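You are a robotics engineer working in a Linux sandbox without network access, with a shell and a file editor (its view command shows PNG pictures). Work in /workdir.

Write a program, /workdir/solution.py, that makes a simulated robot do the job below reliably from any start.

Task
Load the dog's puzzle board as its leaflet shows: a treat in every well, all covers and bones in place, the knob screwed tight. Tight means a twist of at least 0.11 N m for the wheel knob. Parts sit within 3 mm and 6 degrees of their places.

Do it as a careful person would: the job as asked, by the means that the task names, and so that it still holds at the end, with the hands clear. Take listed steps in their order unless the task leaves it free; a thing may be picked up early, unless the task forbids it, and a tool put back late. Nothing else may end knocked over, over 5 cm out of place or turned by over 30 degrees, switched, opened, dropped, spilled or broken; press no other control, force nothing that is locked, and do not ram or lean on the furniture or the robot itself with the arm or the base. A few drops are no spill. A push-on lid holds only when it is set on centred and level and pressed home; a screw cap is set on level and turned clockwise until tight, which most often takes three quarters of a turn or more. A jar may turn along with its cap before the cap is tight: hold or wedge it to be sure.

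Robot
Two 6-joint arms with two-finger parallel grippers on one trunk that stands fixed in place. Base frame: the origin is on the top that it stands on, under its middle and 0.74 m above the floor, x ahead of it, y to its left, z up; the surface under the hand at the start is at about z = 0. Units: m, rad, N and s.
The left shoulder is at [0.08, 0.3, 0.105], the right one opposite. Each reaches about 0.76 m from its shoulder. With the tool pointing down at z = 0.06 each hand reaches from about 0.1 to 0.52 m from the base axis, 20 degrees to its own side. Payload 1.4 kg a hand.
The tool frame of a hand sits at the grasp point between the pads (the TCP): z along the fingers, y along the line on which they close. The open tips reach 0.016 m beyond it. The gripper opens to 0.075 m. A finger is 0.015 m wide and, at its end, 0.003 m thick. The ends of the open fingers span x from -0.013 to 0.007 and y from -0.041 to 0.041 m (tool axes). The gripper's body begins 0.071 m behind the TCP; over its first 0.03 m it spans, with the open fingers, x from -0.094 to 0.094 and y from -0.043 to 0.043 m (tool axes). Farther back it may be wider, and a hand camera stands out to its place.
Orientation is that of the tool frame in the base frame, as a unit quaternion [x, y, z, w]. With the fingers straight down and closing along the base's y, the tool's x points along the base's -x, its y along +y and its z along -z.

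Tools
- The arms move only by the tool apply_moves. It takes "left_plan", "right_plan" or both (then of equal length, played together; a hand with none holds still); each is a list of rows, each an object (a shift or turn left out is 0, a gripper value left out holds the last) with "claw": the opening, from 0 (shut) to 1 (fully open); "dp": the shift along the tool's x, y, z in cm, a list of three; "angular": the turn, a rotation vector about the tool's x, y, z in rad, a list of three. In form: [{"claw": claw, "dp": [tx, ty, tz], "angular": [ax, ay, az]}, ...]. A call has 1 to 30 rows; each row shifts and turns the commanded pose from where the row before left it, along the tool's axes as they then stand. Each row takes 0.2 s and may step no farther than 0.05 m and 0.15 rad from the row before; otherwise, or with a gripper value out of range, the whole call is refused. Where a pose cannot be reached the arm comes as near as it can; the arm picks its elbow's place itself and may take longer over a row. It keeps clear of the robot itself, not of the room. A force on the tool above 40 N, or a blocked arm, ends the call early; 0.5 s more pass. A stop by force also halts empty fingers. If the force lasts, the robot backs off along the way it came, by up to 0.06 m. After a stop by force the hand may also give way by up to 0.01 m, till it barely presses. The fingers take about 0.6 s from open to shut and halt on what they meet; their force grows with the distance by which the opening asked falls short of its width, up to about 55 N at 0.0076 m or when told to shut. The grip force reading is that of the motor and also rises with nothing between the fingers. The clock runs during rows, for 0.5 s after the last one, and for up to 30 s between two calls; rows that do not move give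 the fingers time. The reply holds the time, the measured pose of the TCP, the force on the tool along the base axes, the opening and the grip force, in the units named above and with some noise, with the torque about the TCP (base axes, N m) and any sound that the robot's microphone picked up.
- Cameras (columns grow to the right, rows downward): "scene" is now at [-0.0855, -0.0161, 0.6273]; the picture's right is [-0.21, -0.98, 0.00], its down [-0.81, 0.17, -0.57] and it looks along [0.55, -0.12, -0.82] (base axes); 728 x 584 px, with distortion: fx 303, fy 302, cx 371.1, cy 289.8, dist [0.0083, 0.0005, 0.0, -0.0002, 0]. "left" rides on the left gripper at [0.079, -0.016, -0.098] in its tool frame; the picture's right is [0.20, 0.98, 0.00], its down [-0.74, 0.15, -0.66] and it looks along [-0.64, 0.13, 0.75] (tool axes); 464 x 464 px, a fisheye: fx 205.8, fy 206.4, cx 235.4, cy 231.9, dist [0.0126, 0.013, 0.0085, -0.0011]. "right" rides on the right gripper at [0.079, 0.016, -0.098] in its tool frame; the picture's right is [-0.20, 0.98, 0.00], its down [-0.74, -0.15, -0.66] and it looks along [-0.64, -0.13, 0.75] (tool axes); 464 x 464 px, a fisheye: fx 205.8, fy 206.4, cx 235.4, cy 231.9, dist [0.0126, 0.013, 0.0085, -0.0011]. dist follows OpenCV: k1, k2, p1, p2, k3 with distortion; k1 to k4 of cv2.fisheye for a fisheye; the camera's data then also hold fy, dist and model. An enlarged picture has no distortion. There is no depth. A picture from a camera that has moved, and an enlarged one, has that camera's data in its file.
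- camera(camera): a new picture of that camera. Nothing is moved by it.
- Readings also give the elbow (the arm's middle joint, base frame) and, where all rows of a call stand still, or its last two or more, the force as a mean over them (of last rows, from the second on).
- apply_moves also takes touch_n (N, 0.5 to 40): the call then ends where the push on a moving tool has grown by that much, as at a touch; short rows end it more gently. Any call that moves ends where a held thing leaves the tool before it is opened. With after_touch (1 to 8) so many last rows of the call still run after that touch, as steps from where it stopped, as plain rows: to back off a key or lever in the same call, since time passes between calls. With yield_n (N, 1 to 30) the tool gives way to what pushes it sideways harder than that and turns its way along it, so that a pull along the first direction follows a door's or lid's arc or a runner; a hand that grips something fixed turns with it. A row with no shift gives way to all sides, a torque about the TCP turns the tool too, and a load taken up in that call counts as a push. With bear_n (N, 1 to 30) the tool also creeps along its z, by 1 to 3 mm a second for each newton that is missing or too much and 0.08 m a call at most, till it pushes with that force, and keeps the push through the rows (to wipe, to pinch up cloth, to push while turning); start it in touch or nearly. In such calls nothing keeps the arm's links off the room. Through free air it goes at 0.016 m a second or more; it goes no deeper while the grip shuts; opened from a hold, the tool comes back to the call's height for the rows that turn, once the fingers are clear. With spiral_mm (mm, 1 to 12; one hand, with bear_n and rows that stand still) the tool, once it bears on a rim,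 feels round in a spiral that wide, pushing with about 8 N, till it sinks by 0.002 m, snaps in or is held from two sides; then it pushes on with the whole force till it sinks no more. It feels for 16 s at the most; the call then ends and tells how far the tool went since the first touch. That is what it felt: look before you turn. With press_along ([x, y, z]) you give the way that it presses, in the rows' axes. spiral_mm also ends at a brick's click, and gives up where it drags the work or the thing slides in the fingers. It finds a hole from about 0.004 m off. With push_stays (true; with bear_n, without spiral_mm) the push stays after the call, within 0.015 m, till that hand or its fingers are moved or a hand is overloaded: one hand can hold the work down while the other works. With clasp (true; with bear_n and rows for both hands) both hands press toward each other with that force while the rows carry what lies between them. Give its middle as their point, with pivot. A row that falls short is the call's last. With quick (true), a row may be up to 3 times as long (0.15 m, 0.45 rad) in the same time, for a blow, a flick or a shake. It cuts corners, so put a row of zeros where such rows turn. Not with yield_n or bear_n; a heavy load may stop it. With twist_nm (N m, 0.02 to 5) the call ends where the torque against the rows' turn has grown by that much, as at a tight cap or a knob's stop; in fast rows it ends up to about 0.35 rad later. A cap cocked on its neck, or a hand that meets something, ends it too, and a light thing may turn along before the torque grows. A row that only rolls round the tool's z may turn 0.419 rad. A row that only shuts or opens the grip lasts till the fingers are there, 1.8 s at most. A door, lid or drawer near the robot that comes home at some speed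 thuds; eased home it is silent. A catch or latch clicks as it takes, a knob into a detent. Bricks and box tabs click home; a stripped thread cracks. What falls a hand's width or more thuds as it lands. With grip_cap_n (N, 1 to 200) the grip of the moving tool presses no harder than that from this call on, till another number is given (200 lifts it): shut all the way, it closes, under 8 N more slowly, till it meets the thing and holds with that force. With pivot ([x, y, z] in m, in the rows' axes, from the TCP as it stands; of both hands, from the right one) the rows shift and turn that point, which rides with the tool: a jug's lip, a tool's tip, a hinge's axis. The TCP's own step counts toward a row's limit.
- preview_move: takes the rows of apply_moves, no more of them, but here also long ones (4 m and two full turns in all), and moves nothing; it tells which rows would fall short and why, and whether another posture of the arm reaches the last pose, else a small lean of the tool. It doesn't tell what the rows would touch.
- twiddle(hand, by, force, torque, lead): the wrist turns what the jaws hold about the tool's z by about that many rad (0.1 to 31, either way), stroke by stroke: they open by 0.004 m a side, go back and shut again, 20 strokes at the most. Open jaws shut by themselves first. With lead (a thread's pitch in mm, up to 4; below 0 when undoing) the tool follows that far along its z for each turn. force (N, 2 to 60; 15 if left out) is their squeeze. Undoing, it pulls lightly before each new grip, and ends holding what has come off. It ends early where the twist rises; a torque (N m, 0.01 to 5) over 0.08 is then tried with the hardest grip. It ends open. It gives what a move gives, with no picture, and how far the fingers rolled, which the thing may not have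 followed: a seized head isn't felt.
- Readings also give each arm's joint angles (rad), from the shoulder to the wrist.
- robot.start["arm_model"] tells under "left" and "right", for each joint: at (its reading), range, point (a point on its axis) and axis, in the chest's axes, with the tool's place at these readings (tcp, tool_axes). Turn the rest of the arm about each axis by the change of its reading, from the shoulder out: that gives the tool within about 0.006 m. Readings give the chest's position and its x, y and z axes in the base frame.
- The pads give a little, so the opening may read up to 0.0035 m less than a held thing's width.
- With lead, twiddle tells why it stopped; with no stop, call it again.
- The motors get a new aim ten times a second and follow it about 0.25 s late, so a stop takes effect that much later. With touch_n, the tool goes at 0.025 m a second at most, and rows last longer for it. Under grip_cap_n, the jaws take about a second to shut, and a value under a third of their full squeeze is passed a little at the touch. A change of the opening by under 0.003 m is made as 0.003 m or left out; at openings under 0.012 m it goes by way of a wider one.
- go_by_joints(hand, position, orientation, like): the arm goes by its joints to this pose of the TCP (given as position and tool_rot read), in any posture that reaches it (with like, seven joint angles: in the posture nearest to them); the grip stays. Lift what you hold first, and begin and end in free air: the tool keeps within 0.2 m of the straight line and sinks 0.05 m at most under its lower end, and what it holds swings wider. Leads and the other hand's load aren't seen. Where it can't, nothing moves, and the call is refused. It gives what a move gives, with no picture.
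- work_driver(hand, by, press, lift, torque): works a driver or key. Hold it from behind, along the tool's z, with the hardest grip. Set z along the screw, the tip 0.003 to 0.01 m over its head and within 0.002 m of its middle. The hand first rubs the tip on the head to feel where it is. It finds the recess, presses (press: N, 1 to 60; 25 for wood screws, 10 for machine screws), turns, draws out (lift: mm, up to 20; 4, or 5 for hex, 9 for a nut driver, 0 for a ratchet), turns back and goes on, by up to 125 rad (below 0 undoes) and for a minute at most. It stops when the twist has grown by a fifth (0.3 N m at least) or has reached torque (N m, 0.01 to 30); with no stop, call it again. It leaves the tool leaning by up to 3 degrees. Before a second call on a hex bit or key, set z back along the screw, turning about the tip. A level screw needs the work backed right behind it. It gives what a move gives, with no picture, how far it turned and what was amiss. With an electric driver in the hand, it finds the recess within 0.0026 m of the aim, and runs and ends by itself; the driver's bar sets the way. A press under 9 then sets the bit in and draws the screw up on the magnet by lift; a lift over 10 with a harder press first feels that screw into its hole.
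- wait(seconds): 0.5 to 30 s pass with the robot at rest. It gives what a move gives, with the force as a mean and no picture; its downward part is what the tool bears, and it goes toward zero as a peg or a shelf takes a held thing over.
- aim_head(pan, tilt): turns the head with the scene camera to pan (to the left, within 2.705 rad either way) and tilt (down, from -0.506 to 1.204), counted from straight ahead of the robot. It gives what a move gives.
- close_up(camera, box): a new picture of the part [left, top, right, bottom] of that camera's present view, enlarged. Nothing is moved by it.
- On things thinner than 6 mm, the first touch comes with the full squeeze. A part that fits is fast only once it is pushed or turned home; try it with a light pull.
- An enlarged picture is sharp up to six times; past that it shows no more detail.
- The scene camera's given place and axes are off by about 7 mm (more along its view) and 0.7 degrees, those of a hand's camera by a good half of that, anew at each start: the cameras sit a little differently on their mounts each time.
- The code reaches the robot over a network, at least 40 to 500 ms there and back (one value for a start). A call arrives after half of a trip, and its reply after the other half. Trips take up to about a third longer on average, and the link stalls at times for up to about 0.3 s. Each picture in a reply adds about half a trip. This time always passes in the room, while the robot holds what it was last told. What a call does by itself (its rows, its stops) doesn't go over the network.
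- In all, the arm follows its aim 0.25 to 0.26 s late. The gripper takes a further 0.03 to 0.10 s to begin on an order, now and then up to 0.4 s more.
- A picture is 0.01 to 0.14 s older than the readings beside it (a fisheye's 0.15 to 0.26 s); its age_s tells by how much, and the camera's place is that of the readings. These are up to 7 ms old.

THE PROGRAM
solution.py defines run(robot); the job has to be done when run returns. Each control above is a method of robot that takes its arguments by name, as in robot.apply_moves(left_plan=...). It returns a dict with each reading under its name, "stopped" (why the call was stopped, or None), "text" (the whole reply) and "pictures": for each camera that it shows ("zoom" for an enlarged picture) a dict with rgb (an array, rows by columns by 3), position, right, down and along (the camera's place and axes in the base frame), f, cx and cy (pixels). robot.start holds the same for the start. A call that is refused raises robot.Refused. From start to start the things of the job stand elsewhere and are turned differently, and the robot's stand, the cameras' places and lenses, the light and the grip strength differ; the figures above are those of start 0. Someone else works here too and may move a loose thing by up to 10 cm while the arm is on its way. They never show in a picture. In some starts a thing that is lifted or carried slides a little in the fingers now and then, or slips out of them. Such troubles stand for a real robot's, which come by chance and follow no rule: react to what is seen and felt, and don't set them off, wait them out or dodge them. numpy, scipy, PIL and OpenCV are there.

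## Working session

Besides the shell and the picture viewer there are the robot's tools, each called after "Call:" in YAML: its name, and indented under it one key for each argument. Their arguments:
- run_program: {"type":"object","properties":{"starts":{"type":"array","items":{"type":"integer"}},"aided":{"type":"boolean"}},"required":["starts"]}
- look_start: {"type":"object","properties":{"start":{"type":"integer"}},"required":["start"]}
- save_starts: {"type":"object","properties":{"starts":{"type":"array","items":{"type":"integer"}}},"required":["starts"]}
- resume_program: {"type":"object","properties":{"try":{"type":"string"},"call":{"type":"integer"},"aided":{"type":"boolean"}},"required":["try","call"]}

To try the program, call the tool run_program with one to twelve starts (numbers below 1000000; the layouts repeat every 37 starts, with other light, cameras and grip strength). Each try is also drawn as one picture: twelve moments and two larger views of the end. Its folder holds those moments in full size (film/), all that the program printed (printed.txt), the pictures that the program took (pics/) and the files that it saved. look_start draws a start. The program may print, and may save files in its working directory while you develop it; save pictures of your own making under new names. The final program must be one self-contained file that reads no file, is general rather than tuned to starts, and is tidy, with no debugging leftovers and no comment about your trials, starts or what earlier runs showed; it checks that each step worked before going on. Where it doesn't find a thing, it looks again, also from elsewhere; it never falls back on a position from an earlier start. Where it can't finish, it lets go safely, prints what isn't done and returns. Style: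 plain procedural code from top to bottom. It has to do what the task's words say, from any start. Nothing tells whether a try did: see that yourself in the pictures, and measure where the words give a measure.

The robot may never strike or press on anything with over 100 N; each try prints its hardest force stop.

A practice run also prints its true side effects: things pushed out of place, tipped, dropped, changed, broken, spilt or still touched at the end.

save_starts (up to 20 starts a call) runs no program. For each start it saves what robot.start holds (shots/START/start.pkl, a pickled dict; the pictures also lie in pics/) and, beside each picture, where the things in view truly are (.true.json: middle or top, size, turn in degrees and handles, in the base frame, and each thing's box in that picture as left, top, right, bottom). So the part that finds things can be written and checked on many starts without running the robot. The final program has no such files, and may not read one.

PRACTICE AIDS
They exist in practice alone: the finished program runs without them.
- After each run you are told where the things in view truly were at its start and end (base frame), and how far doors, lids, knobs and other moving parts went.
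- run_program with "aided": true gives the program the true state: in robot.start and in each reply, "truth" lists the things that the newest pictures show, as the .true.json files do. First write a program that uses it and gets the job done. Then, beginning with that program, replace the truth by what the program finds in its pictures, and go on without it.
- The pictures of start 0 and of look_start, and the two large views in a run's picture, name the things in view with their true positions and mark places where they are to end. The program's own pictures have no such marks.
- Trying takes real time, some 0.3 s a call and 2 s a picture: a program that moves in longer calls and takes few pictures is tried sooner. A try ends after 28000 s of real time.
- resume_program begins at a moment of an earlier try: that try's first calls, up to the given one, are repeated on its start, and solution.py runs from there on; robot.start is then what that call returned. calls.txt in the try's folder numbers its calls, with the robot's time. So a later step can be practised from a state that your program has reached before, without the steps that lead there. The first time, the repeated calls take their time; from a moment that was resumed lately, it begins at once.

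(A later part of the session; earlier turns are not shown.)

```bash
cd /workdir && cat src/b_vision.py
```

```text
# ---------------------------------------------------------------- pictures

def develop(raw, gains, camera_pose, fingers=()):
    """A picture with its colour cast taken out, its hue and saturation, its camera's pose, and where fingers show."""
    pic = {key: raw[key] for key in ('f', 'fy', 'cx', 'cy', 'dist', 'model') if key in raw}
    if 'dist' in raw:
        pic['cx'], pic['cy'] = raw['cx'] - 0.5, raw['cy'] - 0.45
    rgb = raw['rgb'].astype(np.float32) * np.float32(gains)
    soft = cv2.GaussianBlur(rgb, (0, 0), 1.0) + 1
    red, green, blue = np.moveaxis(soft, 2, 0)
    value = soft.max(2)
    pic.update(rgb=cv2.GaussianBlur(rgb, (0, 0), 0.6), soft=soft, value=value, pose=camera_pose,
               hue=(green - blue) / np.maximum(red - blue, 2), sat=1 - soft.min(2) / value,
               warm=(red > green) & (red > blue))
    pic['finger'] = (((pic['sat'] < 0.33) & (value < 85)) | (value < 22)) & (shadow(pic, fingers) > 0)
    pic['near_fingers'] = fingers  #DBG
    pic['raw'] = raw  #DBG
    pic['gains'] = gains  #DBG
    return pic


def given_pose(raw):
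    axes = Rotation.from_matrix(np.c_[raw['right'], raw['down'], raw['along']]).as_matrix()
    return pose(axes, raw['position'])


def project(pic, points):
    """The pixels of points that are given in the camera's frame."""
    x, y, z = points[..., 0], points[..., 1], points[..., 2]
    if pic.get('model') == 'fisheye':
        r = np.hypot(x, y) + 1e-12
        angle = np.arctan2(r, z)
        scale = angle * np.polyval([*pic['dist'][::-1], 1], angle * angle) / r
    else:
        scale = 1 / np.maximum(z, 1e-3)
        if 'dist' in pic:
            r2 = np.minimum((x * x + y * y) * scale * scale, 9)
            scale = scale * (1 + r2 * (pic['dist'][0] + r2 * pic['dist'][1]))
    return np.stack([pic['f'] * x * scale + pic['cx'], pic.get('fy', pic['f']) * y * scale + pic['cy']], -1)


def pixels(pic, points):
    """The pixels of points that are given in the base frame."""
    return project(pic, apply(inv(pic['pose']), points))


def on_level(pic, point, z):
    """Where the line of sight through a point meets the level plane at height z."""
    eye = pic['pose'][:3, 3]
    return eye + (point - eye) * (z - eye[2]) / (point[2] - eye[2])


def in_view(pic, uv, margin=3):
    rows, columns = pic['value'].shape
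    u, v = uv[..., 0], uv[..., 1]
    seen = (u > margin) & (u < columns - 1 - margin) & (v > margin) & (v < rows - 1 - margin)
    if pic.get('model') == 'fisheye':
        seen &= np.hypot(u - columns / 2, v - rows / 2) < columns / 2 - 5 - margin
    return seen


def sample(image, uv):
    flat = uv.reshape(uv.shape[0], -1, 2).astype(np.float32)
    values = cv2.remap(np.asarray(image, np.float32), flat[..., 0], flat[..., 1], cv2.INTER_LINEAR,
                       borderMode=cv2.BORDER_REPLICATE)
    return values.reshape(uv.shape[:-1] + image.shape[2:])


def sort_of(kind):
    """What a part is, however it lies."""
    return kind.split()[0]


def colour(pic, kind):
    """How much each pixel has the colour of a kind of thing, from 0 to 1."""
    kind = sort_of(kind)
    if kind not in pic:
        red, green, blue = np.moveaxis(pic['soft'], 2, 0)
        hue, sat, warm, value = pic['hue'], pic['sat'], pic['warm'], pic['value']
        if kind == 'wheel':
            match = ramp(green / np.maximum(red, blue), 1.02, 1.25) * ramp(blue / red, 0.6, 0.85) * ramp(value, 15, 25)
        elif kind == 'slider':
            match = ramp(blue / red, 1.15, 1.6) * ramp(blue / green, 1.05, 1.25)
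        elif kind == 'knob':
            match = warm * ramp(hue, 0.2, 0.12) * ramp(sat, 0.35, 0.48)
        elif kind == 'cup':
            match = warm * ramp(hue, 0.2, 0.27) * ramp(sat, 0.66, 0.76) * ramp(value, 40, 65)
        elif kind == 'treat':
            match = warm * ramp(hue, 0.1, 0.17) * ramp(hue, 0.38, 0.31) * ramp(sat, 0.35, 0.48) * ramp(sat, 0.9, 0.82)
        elif kind == 'bone':
            match = ramp(sat, 0.36, 0.2) * ramp(value, 70, 100)
        elif kind == 'table':
            match = warm * ramp(hue, 0.2, 0.26) * ramp(sat, 0.3, 0.4) * ramp(sat, 0.85, 0.78) * ramp(value, 35, 50)
        elif kind == 'board':
            match = warm * ramp(hue, 0.45, 0.52) * ramp(sat, 0.2, 0.3) * ramp(value, 60, 90)
        else:
            match = warm * ramp(hue, 0.2, 0.27) * ramp(hue, 0.85, 0.75) * ramp(sat, 0.2, 0.3)
        pic[kind] = match.astype(np.float32)
    return pic[kind]


def outline_colour(pic, kind):
    """An image that falls at a part's outline, also where its side mirrors what lies next to it."""
    if sort_of(kind) == 'knob':
        return colour(pic, kind) - colour(pic, 'wheel')
    if sort_of(kind) == 'slider':
        shaded = ramp(pic['soft'][..., 2] / pic['soft'][..., 0], 0.7, 0.95) * ramp(pic['value'], 110, 80)
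        return np.maximum(colour(pic, kind), shaded)
    return colour(pic, kind)


def cast_gains(raw):
    """The gains that give the wooden top, which fills most of the picture, its known colour."""
    rgb = cv2.GaussianBlur(raw['rgb'].astype(np.float32), (0, 0), 2).reshape(-1, 3) + 1
    ratios = rgb[:, 1:] / rgb[:, :1]
    wood = (rgb[:, 0] > 70) & (ratios[:, 0] > 0.5) & (ratios[:, 0] < 0.8) & (ratios[:, 1] > 0.28) & (ratios[:, 1] < 0.63)
    wood &= ratios[:, 0] - ratios[:, 1] < 0.53 * (1 - ratios[:, 1])
    if wood.sum() < 2000:
        return np.ones(3)
    return np.r_[1, np.array([0.655, 0.435]) / np.median(ratios[wood], 0)]


# ---------------------------------------------------------------- edge fitting

def slope_of(pic, T, points, normals):
    """The pixels of the points and how they move along their normals with each twist of T."""
    uv = project(pic, apply(T, points))
    steps = np.concatenate([np.broadcast_to(np.eye(3)[:, None], (3, len(points), 3)),
                            np.cross(np.eye(3)[:, None], points[None])])
    moved = project(pic, apply(T, points + 1e-5 * steps))
    return uv, ((moved - uv) * normals).sum(2).T / 1e-5


def across(uv, normals, reach):
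    """Sampling places on short lines across an edge, half a pixel apart, and their offsets."""
    offsets = np.arange(-reach - 3, reach + 3.01, 0.5)
    along = np.c_[normals[:, 1], -normals[:, 0]]
    return offsets, (uv[:, None, None] + offsets[None, :, None, None] * normals[:, None, None]
                     + np.array([-1.2, 0, 1.2])[None, None, :, None] * along[:, None, None])


def strongest(offsets, contrast, weight, reach, least):
    """On each line the offset of the best contrast peak, and whether there is one."""
    middle = offsets[5:-5]
    peak = (contrast >= np.roll(contrast, 1, 1)) & (contrast >= np.roll(contrast, -1, 1))
    score = contrast * weight * peak * np.exp(-0.35 * (middle / reach) ** 2)
    k = score[:, 1:-1].argmax(1) + 1
    i = np.arange(len(k))
    a, b, c = contrast[i, k - 1], contrast[i, k], contrast[i, k + 1]
    fine = np.clip(0.5 * (a - c) / np.minimum(a - 2 * b + c, -1e-6), -1, 1)
    return middle[k] + 0.5 * fine, score[i, k] > least


def align(pics, edges, T, prior, spread, pivot, reaches):
    """Moves the pose T (thing in camera) until the thing's edges lie on those of the pictures.

    The thing is believed to be at prior, within spread along and about the axes of pivot.
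    Gives the pose, the number of edge points that fit, and the number that should show."""
    fitting = wanted = 0
    for reach in reaches:
        found = [(pic, *edges(pic, T, reach)) for pic in pics]
        wanted = sum(item[4] for item in found)
        found = [item for item in found if len(item[1])]
        fitting = 0
        for _ in range(3 if found else 0):
            rows, gaps = [], []
            for pic, points, seen, normals, _ in found:
                uv, J = slope_of(pic, T @ pivot, apply(inv(pivot), points), normals)
                rows.append(J)
                gaps.append(((seen - uv) * normals).sum(1))
            J, gap = np.vstack(rows), np.concatenate(gaps)
            weight = 1 / (1 + (gap / max(0.25 * reach, 0.5)) ** 2) / max(0.7, 0.3 * reach) ** 2
            drift = untwist(inv(prior @ pivot) @ T @ pivot)
            step = np.linalg.solve(J.T @ (J * weight[:, None]) + np.diag(spread ** -2.0),
                                   J.T @ (weight * gap) - drift / spread ** 2)
            T = T @ pivot @ twist(step) @ inv(pivot)
            fitting = int((abs(gap) < max(0.5 * reach, 0.8)).sum())
    return twist(untwist(T)), fitting, wanted


# ---------------------------------------------------------------- the board in a picture

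def relief(xy, margin=0.0):
    """The board's height over its top at places in its frame; what is high counts as wider by margin."""
    y = xy[..., 1]
    aside = np.minimum(abs(xy[..., 0] - TRACKS[0]), abs(xy[..., 0] - TRACKS[1]))
    height = np.where((abs(xy) < BOARD_HALF + np.expand_dims(margin, -1)).all(-1), 0.0, -BOARD_TOP)
    height[(aside < 21.1 * MM - margin) & (abs(y + 2 * MM) < 52 * MM - margin)] = -RECESS
    for seat in SEATS:
        height[distance(xy, seat) < 22.8 * MM - margin] = -RECESS
    for well, depth in WELLS:
        height[distance(xy, well) < WELL_RADIUS - margin] = -depth
    height[(abs(aside - 21 * MM) < 5.2 * MM + margin) & (abs(y - 28 * MM) < 28 * MM + margin)] = RAIL_TOP
    height[distance(xy, POST) < 4 * MM + margin] = POST_TOP
    return height


def behind_board(eye, points):
    """Which points the board hides from the eye; both are given in its frame."""
    hidden = np.zeros(len(points), bool)
    for level in (-RECESS, 0.0, RAIL_TOP):
        share = (level - points[:, 2]) / (eye[2] - points[:, 2])
        crossing = points[:, :2] + share[:, None] * (eye[:2] - points[:, :2])
        hidden |= (points[:, 2] < level - 0.2 * MM) & (relief(crossing, 0.7 * MM) >= level)
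    return hidden


def board_model():
    """Points on the board's edges and the level directions to their brighter sides."""
    points, normals = [], []

    def circle(centre, z, radius, count):
        points.extend(ring(radius * MM, z, centre, count))
        normals.extend(ring(1, count=count))

    def line(a, b, z, normal, count):
        t = np.linspace(0.07, 0.93, count)[:, None]
        points.extend(np.c_[np.array(a) * (1 - t) + np.array(b) * t, np.full(count, z)] * MM)
        normals.extend([(*normal, 0)] * count)

    for s in (-1, 1):
        line((-180, 85 * s), (180, 85 * s), 0, (0, -s), 70)
        line((165 * s, -92), (165 * s, 92), 0, (-s, 0), 36)
    for well in WHEEL_WELLS:
        circle(well, 0, 15, 32)
    for seat in SEATS:
        circle(seat, 0, 22.8, 48)
        circle(seat, -RECESS, 15, 32)
    for well in SLIDER_WELLS:
        x = well[0] / MM
        circle(well, -RECESS, 15, 32)
        line((x - 21, -54.1), (x + 21, -54.1), 0, (0, -1), 14)
        line((x - 13, 50), (x + 13, 50), 0, (0, 1), 8)
        for s in (-1, 1):
            line((x + 21.1 * s, -54), (x + 21.1 * s, -4), 0, (s, 0), 16)
            line((x + 15.8 * s, 0), (x + 15.8 * s, 56), 3.4, (-s, 0), 12)
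            line((x + 26.2 * s, 0), (x + 26.2 * s, 56), 3.4, (s, 0), 12)
            line((x + 17 * s, -0.2), (x + 25 * s, -0.2), 3.4, (0, -1), 3)
            line((x + 17 * s, 56.1), (x + 25 * s, 56.1), 3.4, (0, 1), 3)
    return np.array(points), np.array(normals, float)


BOARD_POINTS, BOARD_NORMALS = board_model()


def board_outline(pic, T):
    """The board's edge points that its own shape does not hide, with their pixels and normals."""
    eye = inv(T)[:3, 3]
    hidden = behind_board(eye, BOARD_POINTS)
    hidden |= (BOARD_POINTS[:, 2] > 0) & (((eye - BOARD_POINTS) * BOARD_NORMALS).sum(1) > 0)
    uv = project(pic, apply(T, BOARD_POINTS))
    shown = ~hidden & (apply(T, BOARD_POINTS)[:, 2] > 0.02) & in_view(pic, uv)
    points, outward, uv = BOARD_POINTS[shown], BOARD_NORMALS[shown], uv[shown]
    along = project(pic, apply(T, points + 1e-4 * np.cross(outward, [0, 0, 1]))) - uv
    normals = np.c_[along[:, 1], -along[:, 0]] / (np.hypot(*along.T)[:, None] + 1e-12)
    normals *= np.sign(((project(pic, apply(T, points + 1e-4 * outward)) - uv) * normals).sum(1))[:, None]
    return points, uv, normals


def board_edges(pic, T, reach):
    """Looks for the board's edges within reach pixels of where the pose T puts them."""
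    points, uv, normals = board_outline(pic, T)
    if len(points):
        bare = sample(colour(pic, 'wood') * pic.get('uncovered', 1), uv[:, None])[:, 0] > 0.5
        points, uv, normals = points[bare], uv[bare], normals[bare]
    if not len(points):
        return points, uv, normals, 0
    offsets, places = across(uv, normals, reach)
    light = sample(pic['rgb'], places).mean(2) @ np.float32([0.3, 0.7, 0])
    wood = sample(colour(pic, 'wood'), places[:, :, 1])
    rise = light[:, 7:-3] - light[:, 3:-7]
    weight = wood[:, 10:] * wood[:, :-10] / (light[:, 7:-3] + light[:, 3:-7] + 10)
    offset, good = strongest(offsets, rise, weight, reach, 0.028)
    seen = uv + (offset + 0.2)[:, None] * normals
    return points[good], seen[good], normals[good], len(points)


def board_guesses(pic, T, turn, step):
    """The few best poses of the board among those that differ from T by a turn of the camera."""
    points, _, normals = board_outline(pic, T)
    if len(points) < 30:
        return []
    light = cv2.GaussianBlur(np.log(pic['rgb'] @ np.float32([0.3, 0.7, 0]) + 10), (0, 0), 2.2)
    wood = cv2.erode(colour(pic, 'wood') * pic.get('uncovered', 1), np.ones((7, 7)))
    slopes = np.dstack([cv2.Sobel(light, cv2.CV_32F, 1, 0) * wood, cv2.Sobel(light, cv2.CV_32F, 0, 1) * wood])
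    angles = np.arange(-turn, turn + 1e-6, step)
    turns = box(angles, angles, angles[::2])
    turned = np.einsum('kij,nj->kni', Rotation.from_rotvec(turns).as_matrix(), apply(T, points[::2]))
    scores = np.clip((sample(slopes, project(pic, turned)) * normals[::2]).sum(2), -0.3, 0.3).sum(1)
    best = []
    for k in np.argsort(-scores)[:60]:
        if all(np.linalg.norm(turns[k] - other) > 2.5 * step for other in best):
            best.append(turns[k])
    return [twist(np.r_[0, 0, 0, t]) @ T for t in best[:4]]


def from_above(pic, image, z, cell, xs=MAP_X, ys=MAP_Y):
    """An image laid on the level plane at height z, 0 where out of view, and the cells' places."""
    x, y = np.meshgrid(np.arange(*xs, cell), np.arange(*ys, cell), indexing='ij')
    uv = pixels(pic, np.dstack([x, y, np.full(x.shape, z)]))
    return sample(image, uv) * in_view(pic, uv, 1), np.dstack([x, y])


def spot_slab(pic, evidence, half, z):
    """The pose, up to a half turn, of the rectangle at height z that stands out best in an image."""
    cell = 5 * MM
    top, places = from_above(pic, evidence, z, cell)
    grid = np.dstack(np.meshgrid(*[np.arange(-42, 43) * cell] * 2, indexing='ij'))
    best = (-np.inf, None)
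    for yaw in np.arange(0, 180, 3) * DEG:
        beyond = (abs(grid @ rz(yaw)[:2, :2]) - half).max(2)
        inside, around = beyond < 0, (beyond > 0) & (beyond < 0.02)
        score = cv2.filter2D(top, -1, np.float32(inside / inside.sum() - around / around.sum()),
                             borderType=cv2.BORDER_CONSTANT)
        k = np.unravel_index(score.argmax(), score.shape)
        if score[k] > best[0]:
            best = (score[k], upright(places[k], z, yaw))
    return best[1]


def shadow(pic, solids):
    """An image that is 1 where convex solids, given as points in the base frame, show."""
    image = np.zeros(pic['value'].shape, np.float32)
    for points in solids:
        seen = apply(inv(pic['pose']), points)
        if seen[:, 2].min() > 0.02:
            cv2.fillConvexPoly(image, cv2.convexHull(np.int32(np.round(project(pic, seen)))), 1.0)
    return cv2.dilate(image, np.ones((5, 5)))


# ---------------------------------------------------------------- parts in a picture

def turned_solid(*profile, centre=(0, 0)):
    return np.vstack([ring(r * MM, z * MM, np.array(centre) * MM) for r, z in profile])


def bevelled_plate(x, y, z):
    return np.vstack([box((-x, x), (1 - y, y - 1), (1, z - 1)), box((1 - x, x - 1), (-y, y), (1, z - 1)),
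                      box((1 - x, x - 1), (1 - y, y - 1), (0, z))]) * MM


# Each part as a union of convex solids; of the wheel only its bright upper face counts.
SOLIDS = {
    'treat': [turned_solid((10.4, 0), (10.85, 1.5), (10.85, 9.7), (8.5, 12))],
    'wheel': [turned_solid((62, 5.7))],
    'knob': [turned_solid((15.9, 0), (15.9, 13), (13, 18.5), (6, 20.6))],
    'cup': [turned_solid((22.1, 0), (22.1, 7.1), (18.15, 35.1), (13.5, 41))],
    'slider': [bevelled_plate(20, 22.9, 5.6), turned_solid((7.9, 5), (7.9, 23), (6.2, 27))],
    'bone': [turned_solid((10.1, 0), (10.5, 1), (10.5, 19.9), (8.6, 22), centre=(x, y))
             for x in (-9, 9) for y in (-15.2, 15.2)] + [box((-8.7, 8.7), (-15, 15), (0, 20.5)) * MM],
}
WHEEL_HUB = turned_solid((14, 6), (14, 23))

# Outlines within a part: the wheel's hole and the dark dot on a cup.
HOLES = {'wheel': ring(14 * MM, 5.7 * MM, (0, -38 * MM)), 'cup': ring(2.4 * MM, 40.4 * MM)}

# What an edge of a glossy part counts for where a highlight hides its colour.
GLOSS = 0.1


def add_falls():
    """Lists each way of lying fallen as a kind of its own, whose frame lies on the table under the pinch."""
    for kind, (turn, tip, pinch, width) in FALLS.items():
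        R = ry(tip * DEG) @ rz(turn * DEG)
        lie = pose(R, -R @ pinch * MM)
        points = apply(lie, np.vstack(SOLIDS[sort_of(kind)]))
        lie = raised(lie, -points[:, 2].min())
        SOLIDS[kind] = [apply(lie, solid) for solid in SOLIDS[sort_of(kind)]]
        PARTS[kind] = dict(PARTS[sort_of(kind)], radius=distance(points, (0, 0)).max(), height=np.ptp(points[:, 2]), lie=lie,
                           rough=0.5 * MM, width=width * MM, tip=-points[:, 2].min() - 6 * MM, period=0 if tip == 180 else 2 * np.pi)


add_falls()


def flatten(T, points):
    seen = apply(T, points)
    return seen[:, :2] / np.maximum(seen[:, 2:], 0.01)


def within(corners, spots, margin):
    """Which spots lie inside a convex polygon whose corners run as those of cv2.convexHull do."""
    sides = np.roll(corners, -1, 0) - corners
    sides /= np.hypot(*sides.T)[:, None] + 1e-12
    toward = spots[:, None] - corners[None]
    return (sides[:, 0] * toward[..., 1] - sides[:, 1] * toward[..., 0]).min(1) > margin


def part_outline(pic, kind, T):
    """Points on a part's silhouette at the pose T, their pixels and their outward normals."""
    def hull(solid):
        return solid[cv2.convexHull(np.float32(flatten(T, solid)), returnPoints=False)[:, 0]]

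    def walk(corners):
        closed = np.vstack([corners, corners[:1]])
        lengths = np.r_[0, np.cumsum(np.hypot(*np.diff(flatten(T, closed), axis=0).T))]
        at = np.arange(0, lengths[-1], PARTS[kind]['radius'] / 22 / np.linalg.norm(T[:3, 3]))
        k = np.searchsorted(lengths, at, 'right') - 1
        sides = closed[k + 1] - closed[k]
        return closed[k] + sides * ((at - lengths[k]) / (lengths[k + 1] - lengths[k]))[:, None], sides

    if apply(T, np.vstack(SOLIDS[kind]))[:, 2].min() < 0.02:
        return np.zeros((0, 3)), np.zeros((0, 2)), np.zeros((0, 2))
    hulls = [hull(solid) for solid in SOLIDS[kind]]
    pieces = []
    for corners in hulls:
        points, sides = walk(corners)
        for other in hulls:
            if other is not corners:
                keep = ~within(flatten(T, other), flatten(T, points), -0.002)
                points, sides = points[keep], sides[keep]
        pieces.append((points, sides))
    if kind in HOLES and inv(T)[2, 3] > PARTS[kind]['height'] + 0.3 * np.linalg.norm(T[:3, 3]):
        points, sides = walk(hull(HOLES[kind]))
        keep = ~within(flatten(T, hull(WHEEL_HUB)), flatten(T, points), -0.002) | (kind != 'wheel')
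        pieces.append((points[keep], -sides[keep]))
    points, sides = (np.vstack(part) for part in zip(*pieces))
    uv = project(pic, apply(T, points))
    along = project(pic, apply(T, points + 0.01 * sides)) - uv
    normals = np.c_[along[:, 1], -along[:, 0]] / (np.hypot(*along.T)[:, None] + 1e-12)
    if 'board_pose' in pic:
        camera = inv(pic['board_pose']) @ pic['pose']
        keep = ~behind_board(camera[:3, 3], apply(camera @ T, points))
        keep |= sample(colour(pic, kind), (uv + normals)[:, None])[:, 0] > 0.7
        points, uv, normals = points[keep], uv[keep], normals[keep]
    return points, uv, normals


def part_edges(pic, kind, T, reach):
    """Looks for a part's silhouette within reach pixels of where the pose T puts it."""
    points, uv, normals = part_outline(pic, kind, T)
    shown = in_view(pic, uv)
    if shown.any():
        shown &= sample(pic['finger'], uv[:, None] + np.array([-2, 0, 3])[:, None] * normals[:, None]).max(1) < 0.5
    points, uv, normals = points[shown], uv[shown], normals[shown]
    if not len(points):
        return points, uv, normals, 0
    offsets, places = across(uv, normals, reach)
    rgb = sample(pic['rgb'], places).mean(2)
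    contrast = np.linalg.norm(rgb[:, 7:-3] - rgb[:, 3:-7], axis=2)
    own = sample(outline_colour(pic, kind), places[:, :, 1])
    finger = sample(pic['finger'], places[:, :, 1])
    if sort_of(kind) == 'bone':
        sat = sample(pic['sat'], places).mean(2)
        weight = ramp(sat[:, 10:] - sat[:, :-10], 0.02, 0.1) * ramp(sat[:, :-10], 0.5, 0.4) * ramp(sat[:, 10:], 0.3, 0.42)
    else:
        weight = np.maximum(own[:, :-10] - own[:, 10:], 0)
    if sort_of(kind) in ('cup', 'knob'):
        weight = np.maximum(weight, GLOSS)
    weight = weight * (1 - finger[:, 10:]) * (1 - finger[:, :-10])
    offset, good = strongest(offsets, contrast, weight, reach, 2.5)
    return points[good], (uv + offset[:, None] * normals)[good], normals[good], len(points)


def hole_turn(pic, T):
    """The turn that brings the hole of the wheel at T (in the camera) to where the picture shows it."""
    middle = HOLES['wheel'].mean(0)
    turns = np.array([upright((0, 0), 0, yaw) for yaw in np.arange(0, 360, 1.5) * DEG])
    score = 0
    for size, weight in ((0.5, 0.4), (0.85, 0.6), (1.15, -0.6)):
        uv = project(pic, spread_out(T @ turns, middle + size * (HOLES['wheel'] - middle)))
        score = score + weight * (sample((1 - colour(pic, 'wheel')) * ~pic['finger'], uv) * in_view(pic, uv)).mean(1)
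    return turns[score.argmax() if score.max() > max(0.35, score[0] + 0.08) else 0]


def fit_part(pic, kind, guesses, spread, pivot=np.eye(4), slack=6 * MM):
    """A part's pose in the base frame and the share of its outline that fits.

    Of the guessed poses, each shifted in the picture by up to slack, the best is refined."""
    guesses = [inv(pic['pose']) @ guess for guess in guesses]
    per_m = pic['f'] / np.linalg.norm(guesses[0][:3, 3])
    step = max(1.0, min(slack, PARTS[kind]['radius']) / 8 * per_m)
    steps = np.arange(-slack * per_m, slack * per_m + 1e-6, step)
    shifts = box(steps, steps, [0])[:, :2]
    own = cv2.GaussianBlur(colour(pic, kind), (0, 0), 0.6 * step)
    free = cv2.erode(np.float32(~pic['finger']), np.ones((5, 5)))
    best, T, prior = -np.inf, guesses[0], guesses[0]
    for guess in guesses:
        points, uv, normals = part_outline(pic, kind, guess)
        if len(points) < 8:
            continue
        inner, outer = (uv[None, ::2] + shifts[:, None] + side * 1.5 * step * normals[::2] for side in (-1, 1))
        scores = ((sample(own, inner) - sample(own, outer)) * sample(free, outer) * in_view(pic, outer)).mean(1)
        if scores.max() > best:
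            du, dv = shifts[scores.argmax()] / pic['f']
            best, prior = scores.max(), guess
            T = pose(guess[:3, :3], apply(twist([0, 0, 0, -dv, du, 0]), guess[:3, 3]))

    def edges(pic, T, reach):
        return part_edges(pic, kind, T, reach)

    reaches = [max(2.0, k * step) for k in (3, 2, 1.3)] + [1.6 + 1.5 * PARTS[kind]['rough'] * per_m] * 2
    T, fitting, wanted = align([pic], edges, T, prior, spread, pivot, reaches)
    if kind == 'wheel':
        turn = hole_turn(pic, T)
        T, fitting, wanted = align([pic], edges, T @ turn, prior @ turn, spread, inv(turn) @ pivot, reaches[2:])
    whole = len(part_outline(pic, kind, T)[0])
    return pic['pose'] @ T, fitting / max(wanted, 0.4 * whole, 20)


def fit_standing(pic, kind, xy, z):
    """The pose of a part that stands level near xy on a surface at height z, and how well it fits.

    Only a bevel tells the top of a bone or knob from its underside, so a fallen one is tried both ways round."""
    shape = PARTS[kind]
    spread = np.array([0.03, 0.03, 1.5 * MM, 0.3 * DEG, 0.3 * DEG, 15 * DEG if shape['period'] else 1e-3])
    guesses = [upright(xy, z, yaw) for yaw in np.arange(0, shape['period'] or 0.1, 12 * DEG)]
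    T, _ = fit_part(pic, kind, guesses, spread, slack=max(8 * MM, 0.5 * shape['height']))
    turns = [0, np.pi] if kind in ('bone on its side', 'bone on its end', 'knob on its side') else [0]
    ways = [upright(on_level(pic, T[:3, 3], z), z, yaw_of(T) + turn) for turn in turns]
    return max((fit_part(pic, kind, [way], spread, slack=2 * MM) for way in ways), key=lambda found: found[1])


def fit_askew(pic, kind, guesses, T, fit):
    """Tries guessed poses, leaning every way, against a pose T and its fit. Gives the clearly better pair."""
    shape = PARTS[kind]
    leans = [np.eye(4)] + [twist([0, 0, 9 * DEG * shape['radius'], *axis]) for axis in ring(9 * DEG, count=6)]
    spread = np.array([0.02, 0.02, 5 * MM, 8 * DEG, 8 * DEG, 15 * DEG if shape['period'] else 1e-3])
    best = (T, fit)
    for lean in leans if fit < 0.85 else []:
        other = fit_part(pic, kind, [guess @ lean for guess in guesses], spread, slack=8 * MM)
        if other[1] > max(best[1], fit + 0.15, CLOSE_FIT):
            best = other
    return best


def hollow(pic, T):
    """Whether the dark threaded hole shows in the upper face of a knob that stands at the pose T."""
    core, face = (sample(pic['value'], pixels(pic, apply(T, ring(radius, PARTS['knob']['height'] - 1 * MM)))[None])
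                  for radius in (2 * MM, 9 * MM))
    return np.percentile(core, 30) < 0.68 * np.percentile(face, 40)


def covers(pic, kind, T, neighbours):
    """Whether a kind's colour fills the outline of such a part at the pose T and ends there.

    neighbours: the solids of the parts around it, which are left out of account."""
    per_m = pic['f'] / np.linalg.norm(T[:3, 3] - pic['pose'][:3, 3])
    outside = (ndimage.distance_transform_edt(shadow(pic, [apply(T, solid) for solid in SOLIDS[kind]]) == 0)) / per_m
    free = (shadow(pic, [aside + solid for solid in neighbours for aside in ring(2 * MM, count=4)]) == 0) & ~pic['finger']
    own = (colour(pic, kind) > 0.5) & free
    spill = own & (outside > max(1.5 * MM - 2 / per_m, 0)) & (outside < 4 * MM)
    return (own & (outside == 0)).sum() > 0.45 * (free & (outside == 0)).sum() and spill.sum() < 3 * (MM * per_m) ** 2


def spot_parts(pic, kind, z, xs=MAP_X, ys=MAP_Y):
    """Scores and places of blobs with the colour and size of a part that stands at height z."""
    part = PARTS[kind]
    cell = max(2 * MM, part['radius'] / 10)
    level = z + part['height'] * {'wheel': 0.2, 'slider': 0.25, 'bone': 0.9}.get(kind, 0.5)
    top, places = from_above(pic, colour(pic, kind), level, cell, xs, ys)
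    r = np.hypot(*np.meshgrid(*[np.arange(-21, 22) * cell / part['radius']] * 2))
    core, rim = r < 0.8, (r > 1.35) & (r < 1.9)
    score = cv2.filter2D(top, -1, np.float32(core / core.sum() - 1.3 * rim / rim.sum()))
    score = cv2.GaussianBlur(score, (0, 0), 1.0)
    peaks = (score > 0.2) & (score == ndimage.maximum_filter(score, int(2.4 * part['radius'] / cell) | 1))
    return list(zip(score[peaks], places[peaks]))
```

```bash
cd /workdir && cat src/c_motion.py
```

```text
# ---------------------------------------------------------------- what is in the way

def finger(side, opening):
    """Points on a finger in the tool's frame."""
    return np.array([(x, side * (opening / MM / 2 + y), z) for z, x_from, x_to, thick in FINGER
                     for x in np.linspace(x_from, x_to, 4) for y in (0, thick)]) * MM


def hand_points(hand, opening):
    """Points on the hand in the tool's frame, and the extra room that each has to stand for."""
    fingers = np.vstack([finger(side, opening) for side in (-1, 1)])
    body = np.vstack([box(np.linspace(-94, 10, 6), np.linspace(-43, 43, 5), [-71]), box([-94], (-43, 43), [-105]),
                      box((40, 62, 79, 95), np.array([-17, 0, 17]) - 16 * SIDE[hand], (-76, -115)),
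                      box((-84, -4), (-40, 40), (-166, -240))]) * MM
    return np.vstack([fingers, body]), np.r_[np.zeros(len(fingers)), np.full(len(body), 12 * MM)]


def envelope(kind, T, margin):
    """Points round a part at the pose T."""
    shape = PARTS[kind]
    return apply(T, np.vstack([ring(shape['radius'] + margin, z, count=12) for z in (0, shape['height'])]))


def ground(S, xy, margin=0.0):
    """The height of table, tray and board at places in the base frame."""
    height = np.maximum(BOARD_TOP + relief(local(S['board'], xy), margin), 0)
    beyond = (abs(local(S['tray'], xy)) - TRAY_HALF).max(-1) - margin
    return np.maximum(height, np.where(beyond > 0, 0, np.where(beyond > -12 * MM - 2 * margin, TRAY_RIM, TRAY_FLOOR)))


def skyline(S, xy, margin, skip=None):
    """The height of all known things but the part skip, each taken as wider by margin."""
    height = ground(S, xy, margin)
    for part in S['parts']:
        if part is not skip:
            shape = PARTS[part['kind']]
            T = part['pose']
            off = distance(xy, T[:2, 3]) - margin
            steps = [(shape['radius'], shape['height'])]
            if part['kind'] in ('wheel', 'slider'):
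                steps = [(shape['radius'], 9 * MM), (shape['width'] / 2, shape['height'])]
            for radius, top in steps:
                height = np.where(off < radius, np.maximum(height, T[2, 3] + top), height)
    return height


def intrusion(S, hand, points):
    """For each set of points, how deep it reaches over other people's things or into the robot's own room."""
    xy, z = points[..., :2], points[..., 2]
    cells = (xy - [MAP_X[0], MAP_Y[0]]) / MAP_CELL
    strange = sample(S['clutter'], cells[..., ::-1]) + 15 * MM
    other = FOOT['left' if hand == 'right' else 'right']
    parked = 0.075 - np.hypot(np.maximum(xy[..., 0] - np.where(z > 0.3, 0.28, other[0]), 0), xy[..., 1] - other[1])
    own = 0.065 - distance(xy, FOOT[hand])
    mast = 0.05 - np.hypot(xy[..., 0] - 0.01 + 0.2 * z, xy[..., 1])
    return np.maximum(np.max([strange, 3 * parked, 3 * own, 3 * mast], 0).max(-1), 0)


def wall_gap(S, hand, q, points):
    """For each posture, with its points on the hand, how far hand and elbow stay from the table's two ends."""
    elbow = 0.02 + 0.264 * np.sin(q[:, 1]) - 0.06 * np.maximum(np.cos(q[:, 1] + q[:, 2]), 0) - 0.045
    corners = FOOT[hand][1] + (elbow * np.sin(q[:, 0]))[:, None] + np.cos(q[:, :1]) * [-0.045, 0.045]
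    y = np.hstack([corners, points[..., 1]])
    return np.minimum(y - S['walls'][0], S['walls'][1] - y).min(1)


def body_gap(hand, q):
    """For each set of joint readings, how far the hand stays from the mast and from each arm's foot and upper arm."""
    upper, fore, wrist = (Rotation.from_euler('ZY', np.c_[q[:, 0], pitch]) for pitch in np.cumsum(q[:, 1:4], 1).T)
    outward = np.c_[np.cos(q[:, 0]), np.sin(q[:, 0]), np.zeros(len(q))]
    shoulder = FOOT[hand] + 0.02 * outward
    elbow = shoulder + upper.apply([0, 0, 0.264])
    centre = elbow + fore.apply([-0.06, 0, 0.245]) + wrist.apply([0, 0, 0.074])
    axes = (wrist * Rotation.from_euler('XZ', q[:, 4:])).as_matrix()
    balls = centre[:, None] + (HAND_BALLS[:, :3] * MM + WRIST_TO_TCP) @ np.swapaxes(axes, 1, 2)
    other = FOOT[hand] * [1, -1, 1]
    rods = [(np.array([0.035, 0, 0]), np.array([-0.175, 0, 0.5]), 0.022),
            (FOOT[hand] - [0.032, 0, 0.105], FOOT[hand] - [0, 0, 0.038] - 0.068 * outward, 0.107), (shoulder, elbow, 0.036),
            (other - [0.032, 0, 0.105], other - [0.068, 0, 0.038], 0.107), (other + [0.02, 0, 0], other + [-0.13, 0, 0.22], 0.036)]
    gaps = []
    for a, b, radius in rods:
        toward, along = balls - a[..., None, :], (b - a)[..., None, :]
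        share = np.clip((toward * along).sum(-1) / (along * along).sum(-1), 0, 1)
        gaps.append(np.linalg.norm(toward - share[..., None] * along, axis=-1) - radius - HAND_BALLS[:, 3] * MM)
    return np.min(gaps, (0, 2))


def strain(S, hand, tools, opening, rise, skip=None, caution=1.0):
    """How awkward each of many tool poses is, with a lift by rise; inf where it can't be had.

    Poses like those at which the hand has failed before count as more awkward."""
    offsets = S['errors'][hand][:6]
    q = backward(hand, tools)
    room = np.minimum(joint_room(q - offsets), joint_room(backward(hand, raised(tools, rise)) - offsets))
    able = room > 0.06 * caution
    cost = np.where(able, 8 * np.maximum(0.2 - room, 0), np.inf)
    if able.any():
        points, extra = hand_points(hand, opening)
        points = spread_out(tools[able], points)
        for margin, price in ((1.5 * MM * caution, 5), (4 * MM, 0.7), (9 * MM, 0.5)):
            gap = (points[..., 2] - skyline(S, points[..., :2], margin + extra, skip) - extra / 2).min(1)
            cost[able] += price * np.clip((2 * MM - gap) / (2 * MM), 0, 1 if price < 1 else 5)
            if price > 1 and caution == 1:
                cost[able] += np.where(gap < 0.5 * MM, np.inf, 0)
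        depth = intrusion(S, hand, points)
        gap = wall_gap(S, hand, q[able], points)
        cost[able] += np.where((depth > 0.06) | (gap < 8 * MM * caution), np.inf, depth / (6 * MM) + 3 * ramp(gap, 0.03, 0))
        cost[able] += 16 * ramp(body_gap(hand, q[able] - offsets), 22 * MM, -18 * MM) ** 2
    for T in S['shunned'][hand]:
        unlike = np.sum((tools - T)[:, :3] ** 2 * [8, 8, 8, 1600], (1, 2))
        cost += 5 * np.exp(-unlike)
    return cost


# ---------------------------------------------------------------- moving an arm

def order(S, control, **arguments):
    """Gives the robot an order and keeps its readings. Tells whether it ran to its end."""
    S['now'] = getattr(S['robot'], control)(**arguments)
    if S['now']['stopped']: log('   STOPPED', control, S['now']['time_s'], S['now']['stopped'])  #DBG
    if 'sound' in S['now']['text'] or 'heard' in S['now']['text']: log('   TEXT', [l for l in S['now']['text'].split('\n') if 'sound' in l or 'heard' in l])  #DBG
    S['calls'] = S.get('calls', 0) + 1  #DBG
    w = [(t['yaw'], t['centre']) for t in S['now'].get('truth', []) if t['name'] == 'puzzle wheel']  #DBG
    if w and w[0][1][2] > 0.04 and w[0][1][2] < 0.046 and S['tight'] and w != S.get('w'): log('   WHEEL', S['now']['time_s'], S['calls'] + S['pics'], w); S['w'] = w  #DBG
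    return not S['now']['stopped']


def reading(S, hand):
    return pose(Rotation.from_quat(S['now'][hand + '_tool_rot']).as_matrix(), S['now'][hand + '_position'])


def joints_now(S, hand):
    return backward(hand, reading(S, hand))


def tool_now(S, hand):
    return true_tool(hand, S['errors'][hand], joints_now(S, hand))


def jaws(S, hand, opening, force=200):
    """Opens or shuts the fingers and gives the width at which they stand."""
    rows = [{'claw': float(np.clip(opening / FULL_OPENING, 0, 1))}, {'dp': [0, 0, 0]}]
    order(S, 'apply_moves', grip_cap_n=force, **{hand + '_plan': rows})
    return S['now'][hand + '_grip_width']


def follow(S, hand, path, opening=None, aim=None, **options):
    """Takes the arm through a list of joint readings, a row for each, and lets it come to rest.

    aim is the posture that the arm was last told to take, if something has kept it from there."""
    poses = [reading(S, hand) if aim is None else forward(hand, aim)] + [forward(hand, q) for q in path]
    rows = []
    for before, after in zip(poses, poses[1:]):
        step = untwist(inv(before) @ after)
        pieces = int(max(np.linalg.norm(step[:3]) / 0.048, np.linalg.norm(step[3:]) / 0.145)) + 1
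        for k in range(pieces):
            turned = twist(step * k / pieces)[:3, :3]
            rows.append({'dp': (100 * step[:3] @ turned / pieces).tolist(), 'angular': (step[3:] / pieces).tolist()})
    rows += [{'dp': [0, 0, 0]}, {'dp': [0, 0, 0]}]
    if opening is not None:
        rows[0]['claw'] = float(min(opening / FULL_OPENING, 1))
    return all(order(S, 'apply_moves', **{hand + '_plan': rows[k:k + 30]}, **options) for k in range(0, len(rows), 30))


def lines(S, hand, corners, pace):
    """Joint readings, pace apart, that take the tool in straight lines through a list of poses."""
    path = []
    for start, end in zip([tool_now(S, hand)] + corners, corners):
        step = untwist(inv(start) @ end)
        count = int(max(np.linalg.norm(step[:3]) / pace, np.linalg.norm(step[3:]) / 0.1)) + 1
        path += [joints_for(S, hand, start @ twist(step * (k + 1) / count)) for k in range(count)]
    return list(np.clip(path, JOINT_LOW, JOINT_HIGH))


def straight(S, hand, T, pace=10 * MM, **options):
    return follow(S, hand, lines(S, hand, [T], pace), **options)


def press(S, hand, corners, pace=2.5 * MM):
    """Aims the tool at poses that it may be kept from, then eases off where it has got to."""
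    path = lines(S, hand, corners, pace)
    if follow(S, hand, path):
        log('      pressed', (tool_now(S, hand)[:3, 3] - corners[-1][:3, 3]) / MM, S['now'][hand + '_contact_force'])  #DBG
        follow(S, hand, [joints_now(S, hand)], aim=path[-1])


def settle(S, hand, T, within=0.7 * MM, tries=4):
    """Moves the tool to the pose T and takes out what the joints' friction leaves. Tells whether the way was free."""
    lead = np.zeros(3)
    for _ in range(tries):
        if not straight(S, hand, T):
            return False
        now = tool_now(S, hand)
        log('      settle', (now[:3, 3] - T[:3, 3]) / MM, untwist(inv(T) @ now)[3:] / DEG)  #DBG
        if apart(now, T) < within and abs(now[2, 3] - T[2, 3]) < max(within, 1 * MM):
            break
        lead += T[:3, 3] - now[:3, 3]
        if np.linalg.norm(lead) > 11 * MM:
            log('   BLOCKED', lead / MM, S['now'][hand + '_contact_force'], body_gap(hand, joints_now(S, hand)[None]) / MM)  #DBG
            S['shunned'][hand].append(T)
            follow(S, hand, [joints_now(S, hand)], aim=joints_for(S, hand, shift(*lead) @ now))
            return False
    return True


def through(hand, corners):
    """Joint readings, a row apart, that lead gently from each of a list of postures to the next."""
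    path = []
    for a, b in zip(corners, corners[1:]):
        poses = [forward(hand, q) for q in np.linspace(a, b, 5)]
        steps = np.array([untwist(inv(A) @ B) for A, B in zip(poses, poses[1:])])
        count = int(5 * max(np.linalg.norm(steps[:, :3], axis=1).max() / 0.045,
                            np.linalg.norm(steps[:, 3:], axis=1).max() / 0.14)) + 1
        t = np.arange(1, count + 1) / count
        path += [a + (b - a) * share for share in t - 0.04 * np.sin(2 * np.pi * t)]
    return path


def above(S, hand, T, height):
    """The joint readings that put the tool that high over the pose T, leaning outward where they must."""
    T = raised(T, height)
    outward = np.arctan2(*(T[1::-1, 3] - FOOT[hand][1::-1]))
    postures = []
    for lean in np.arange(0, 40, 3) * DEG:
        R = rz(outward) @ ry(-lean) @ rz(-outward) @ T[:3, :3]
        postures.append(joints_for(S, hand, pose(R, T[:3, 3])))
        if joint_room(postures[-1]) > 0.03:
            break
    return np.clip(max(postures, key=joint_room), JOINT_LOW + 0.02, JOINT_HIGH - 0.02)


def lifted(S, hand, q, height):
    """The posture q with the tool brought up to at least that height."""
    T = true_tool(hand, S['errors'][hand], q)
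    return q if T[2, 3] >= height else above(S, hand, T, height - T[2, 3])


def travel(S, hand, goal, opening=None):
    """Takes the arm to the joint readings goal, as low as is safe for the hand and what it holds."""
    if S['out'] not in (None, hand):
        park(S, S['out'])
    S['out'] = hand
    part = S['held']
    points, extra = hand_points(hand, opening or S['now'][hand + '_grip_width'])
    if part:
        rim = envelope(part['kind'], inv(part['grip']), 0)
        points, extra = np.vstack([points, rim]), np.r_[extra, np.full(len(rim), 10 * MM)]
    start = joints_now(S, hand)
    best = (np.inf, None)
    for drawn_in in (0.0, 0.5, 1.0):
        for height in np.arange(0.06, 0.2, 0.015):
            a, b = lifted(S, hand, start, height), lifted(S, hand, goal, height)
            inner = [np.r_[q[0], q[1:4] + drawn_in * (DRAWN_IN - q[1:4]), q[4:]] for q in (a, b)]
            corners = [start]
            for q in (a, *inner, b, goal):
                if abs(q - corners[-1]).max() > 1e-6:
                    corners.append(q)
            postures = np.vstack([np.linspace(p, q, int(abs(q - p).max() / 0.08) + 2)
                                  for p, q in zip(corners, corners[1:] or corners)])
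            swept = spread_out(np.array([true_tool(hand, S['errors'][hand], q, np.full(4, 1.0)) for q in postures]), points)
            gap = swept[..., 2] - np.maximum(skyline(S, swept[..., :2], 12 * MM + extra, part), PARTS['cup']['height'])
            shortfall = np.maximum(18 * MM - gap.min(1), 0) + intrusion(S, hand, swept)
            shortfall += 3 * np.maximum(20 * MM - wall_gap(S, hand, postures, swept), 0)
            shortfall += np.maximum(5 * MM - body_gap(hand, postures), 0)
            unavoidable = np.maximum(shortfall[0] - 5 * MM * np.arange(len(postures)),
                                     shortfall[-1] - 5 * MM * np.arange(len(postures))[::-1])
            risk = np.maximum(shortfall - np.maximum(unavoidable, 0), 0).max()
            cost = risk + 0.02 * height + 0.004 * drawn_in
            if cost < best[0]:
                best = (cost, corners, risk, height, drawn_in)
            if risk == 0:
                break
        if best[2] == 0:
            break
    log('    travel', hand, 'risk', best[2] / MM, 'height', best[3], 'in', best[4])  #DBG
    done = follow(S, hand, through(hand, best[1]), opening)
    log('      miss', (reading(S, hand)[:3, 3] - forward(hand, goal)[:3, 3]) / MM, (joints_now(S, hand) - goal) / DEG)  #DBG
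    return done


def park(S, hand):
    """Draws the arm up, out of the other arm's way and out of the head camera's view."""
    for inward in np.array([70, 35, 0]) * DEG:
        if abs(joints_now(S, hand) - PARKED).max() < 0.08:
            break
        if -SIDE[hand] * joints_now(S, hand)[0] > inward + 5 * DEG:
            travel(S, hand, np.r_[-SIDE[hand] * inward, DRAWN_IN, 0, 0])
        start = joints_now(S, hand)
        follow(S, hand, through(hand, [start, lifted(S, hand, start, 0.14), np.r_[start[0], RAISED[1:]], RAISED, PARKED]))
    S['out'] = None
```

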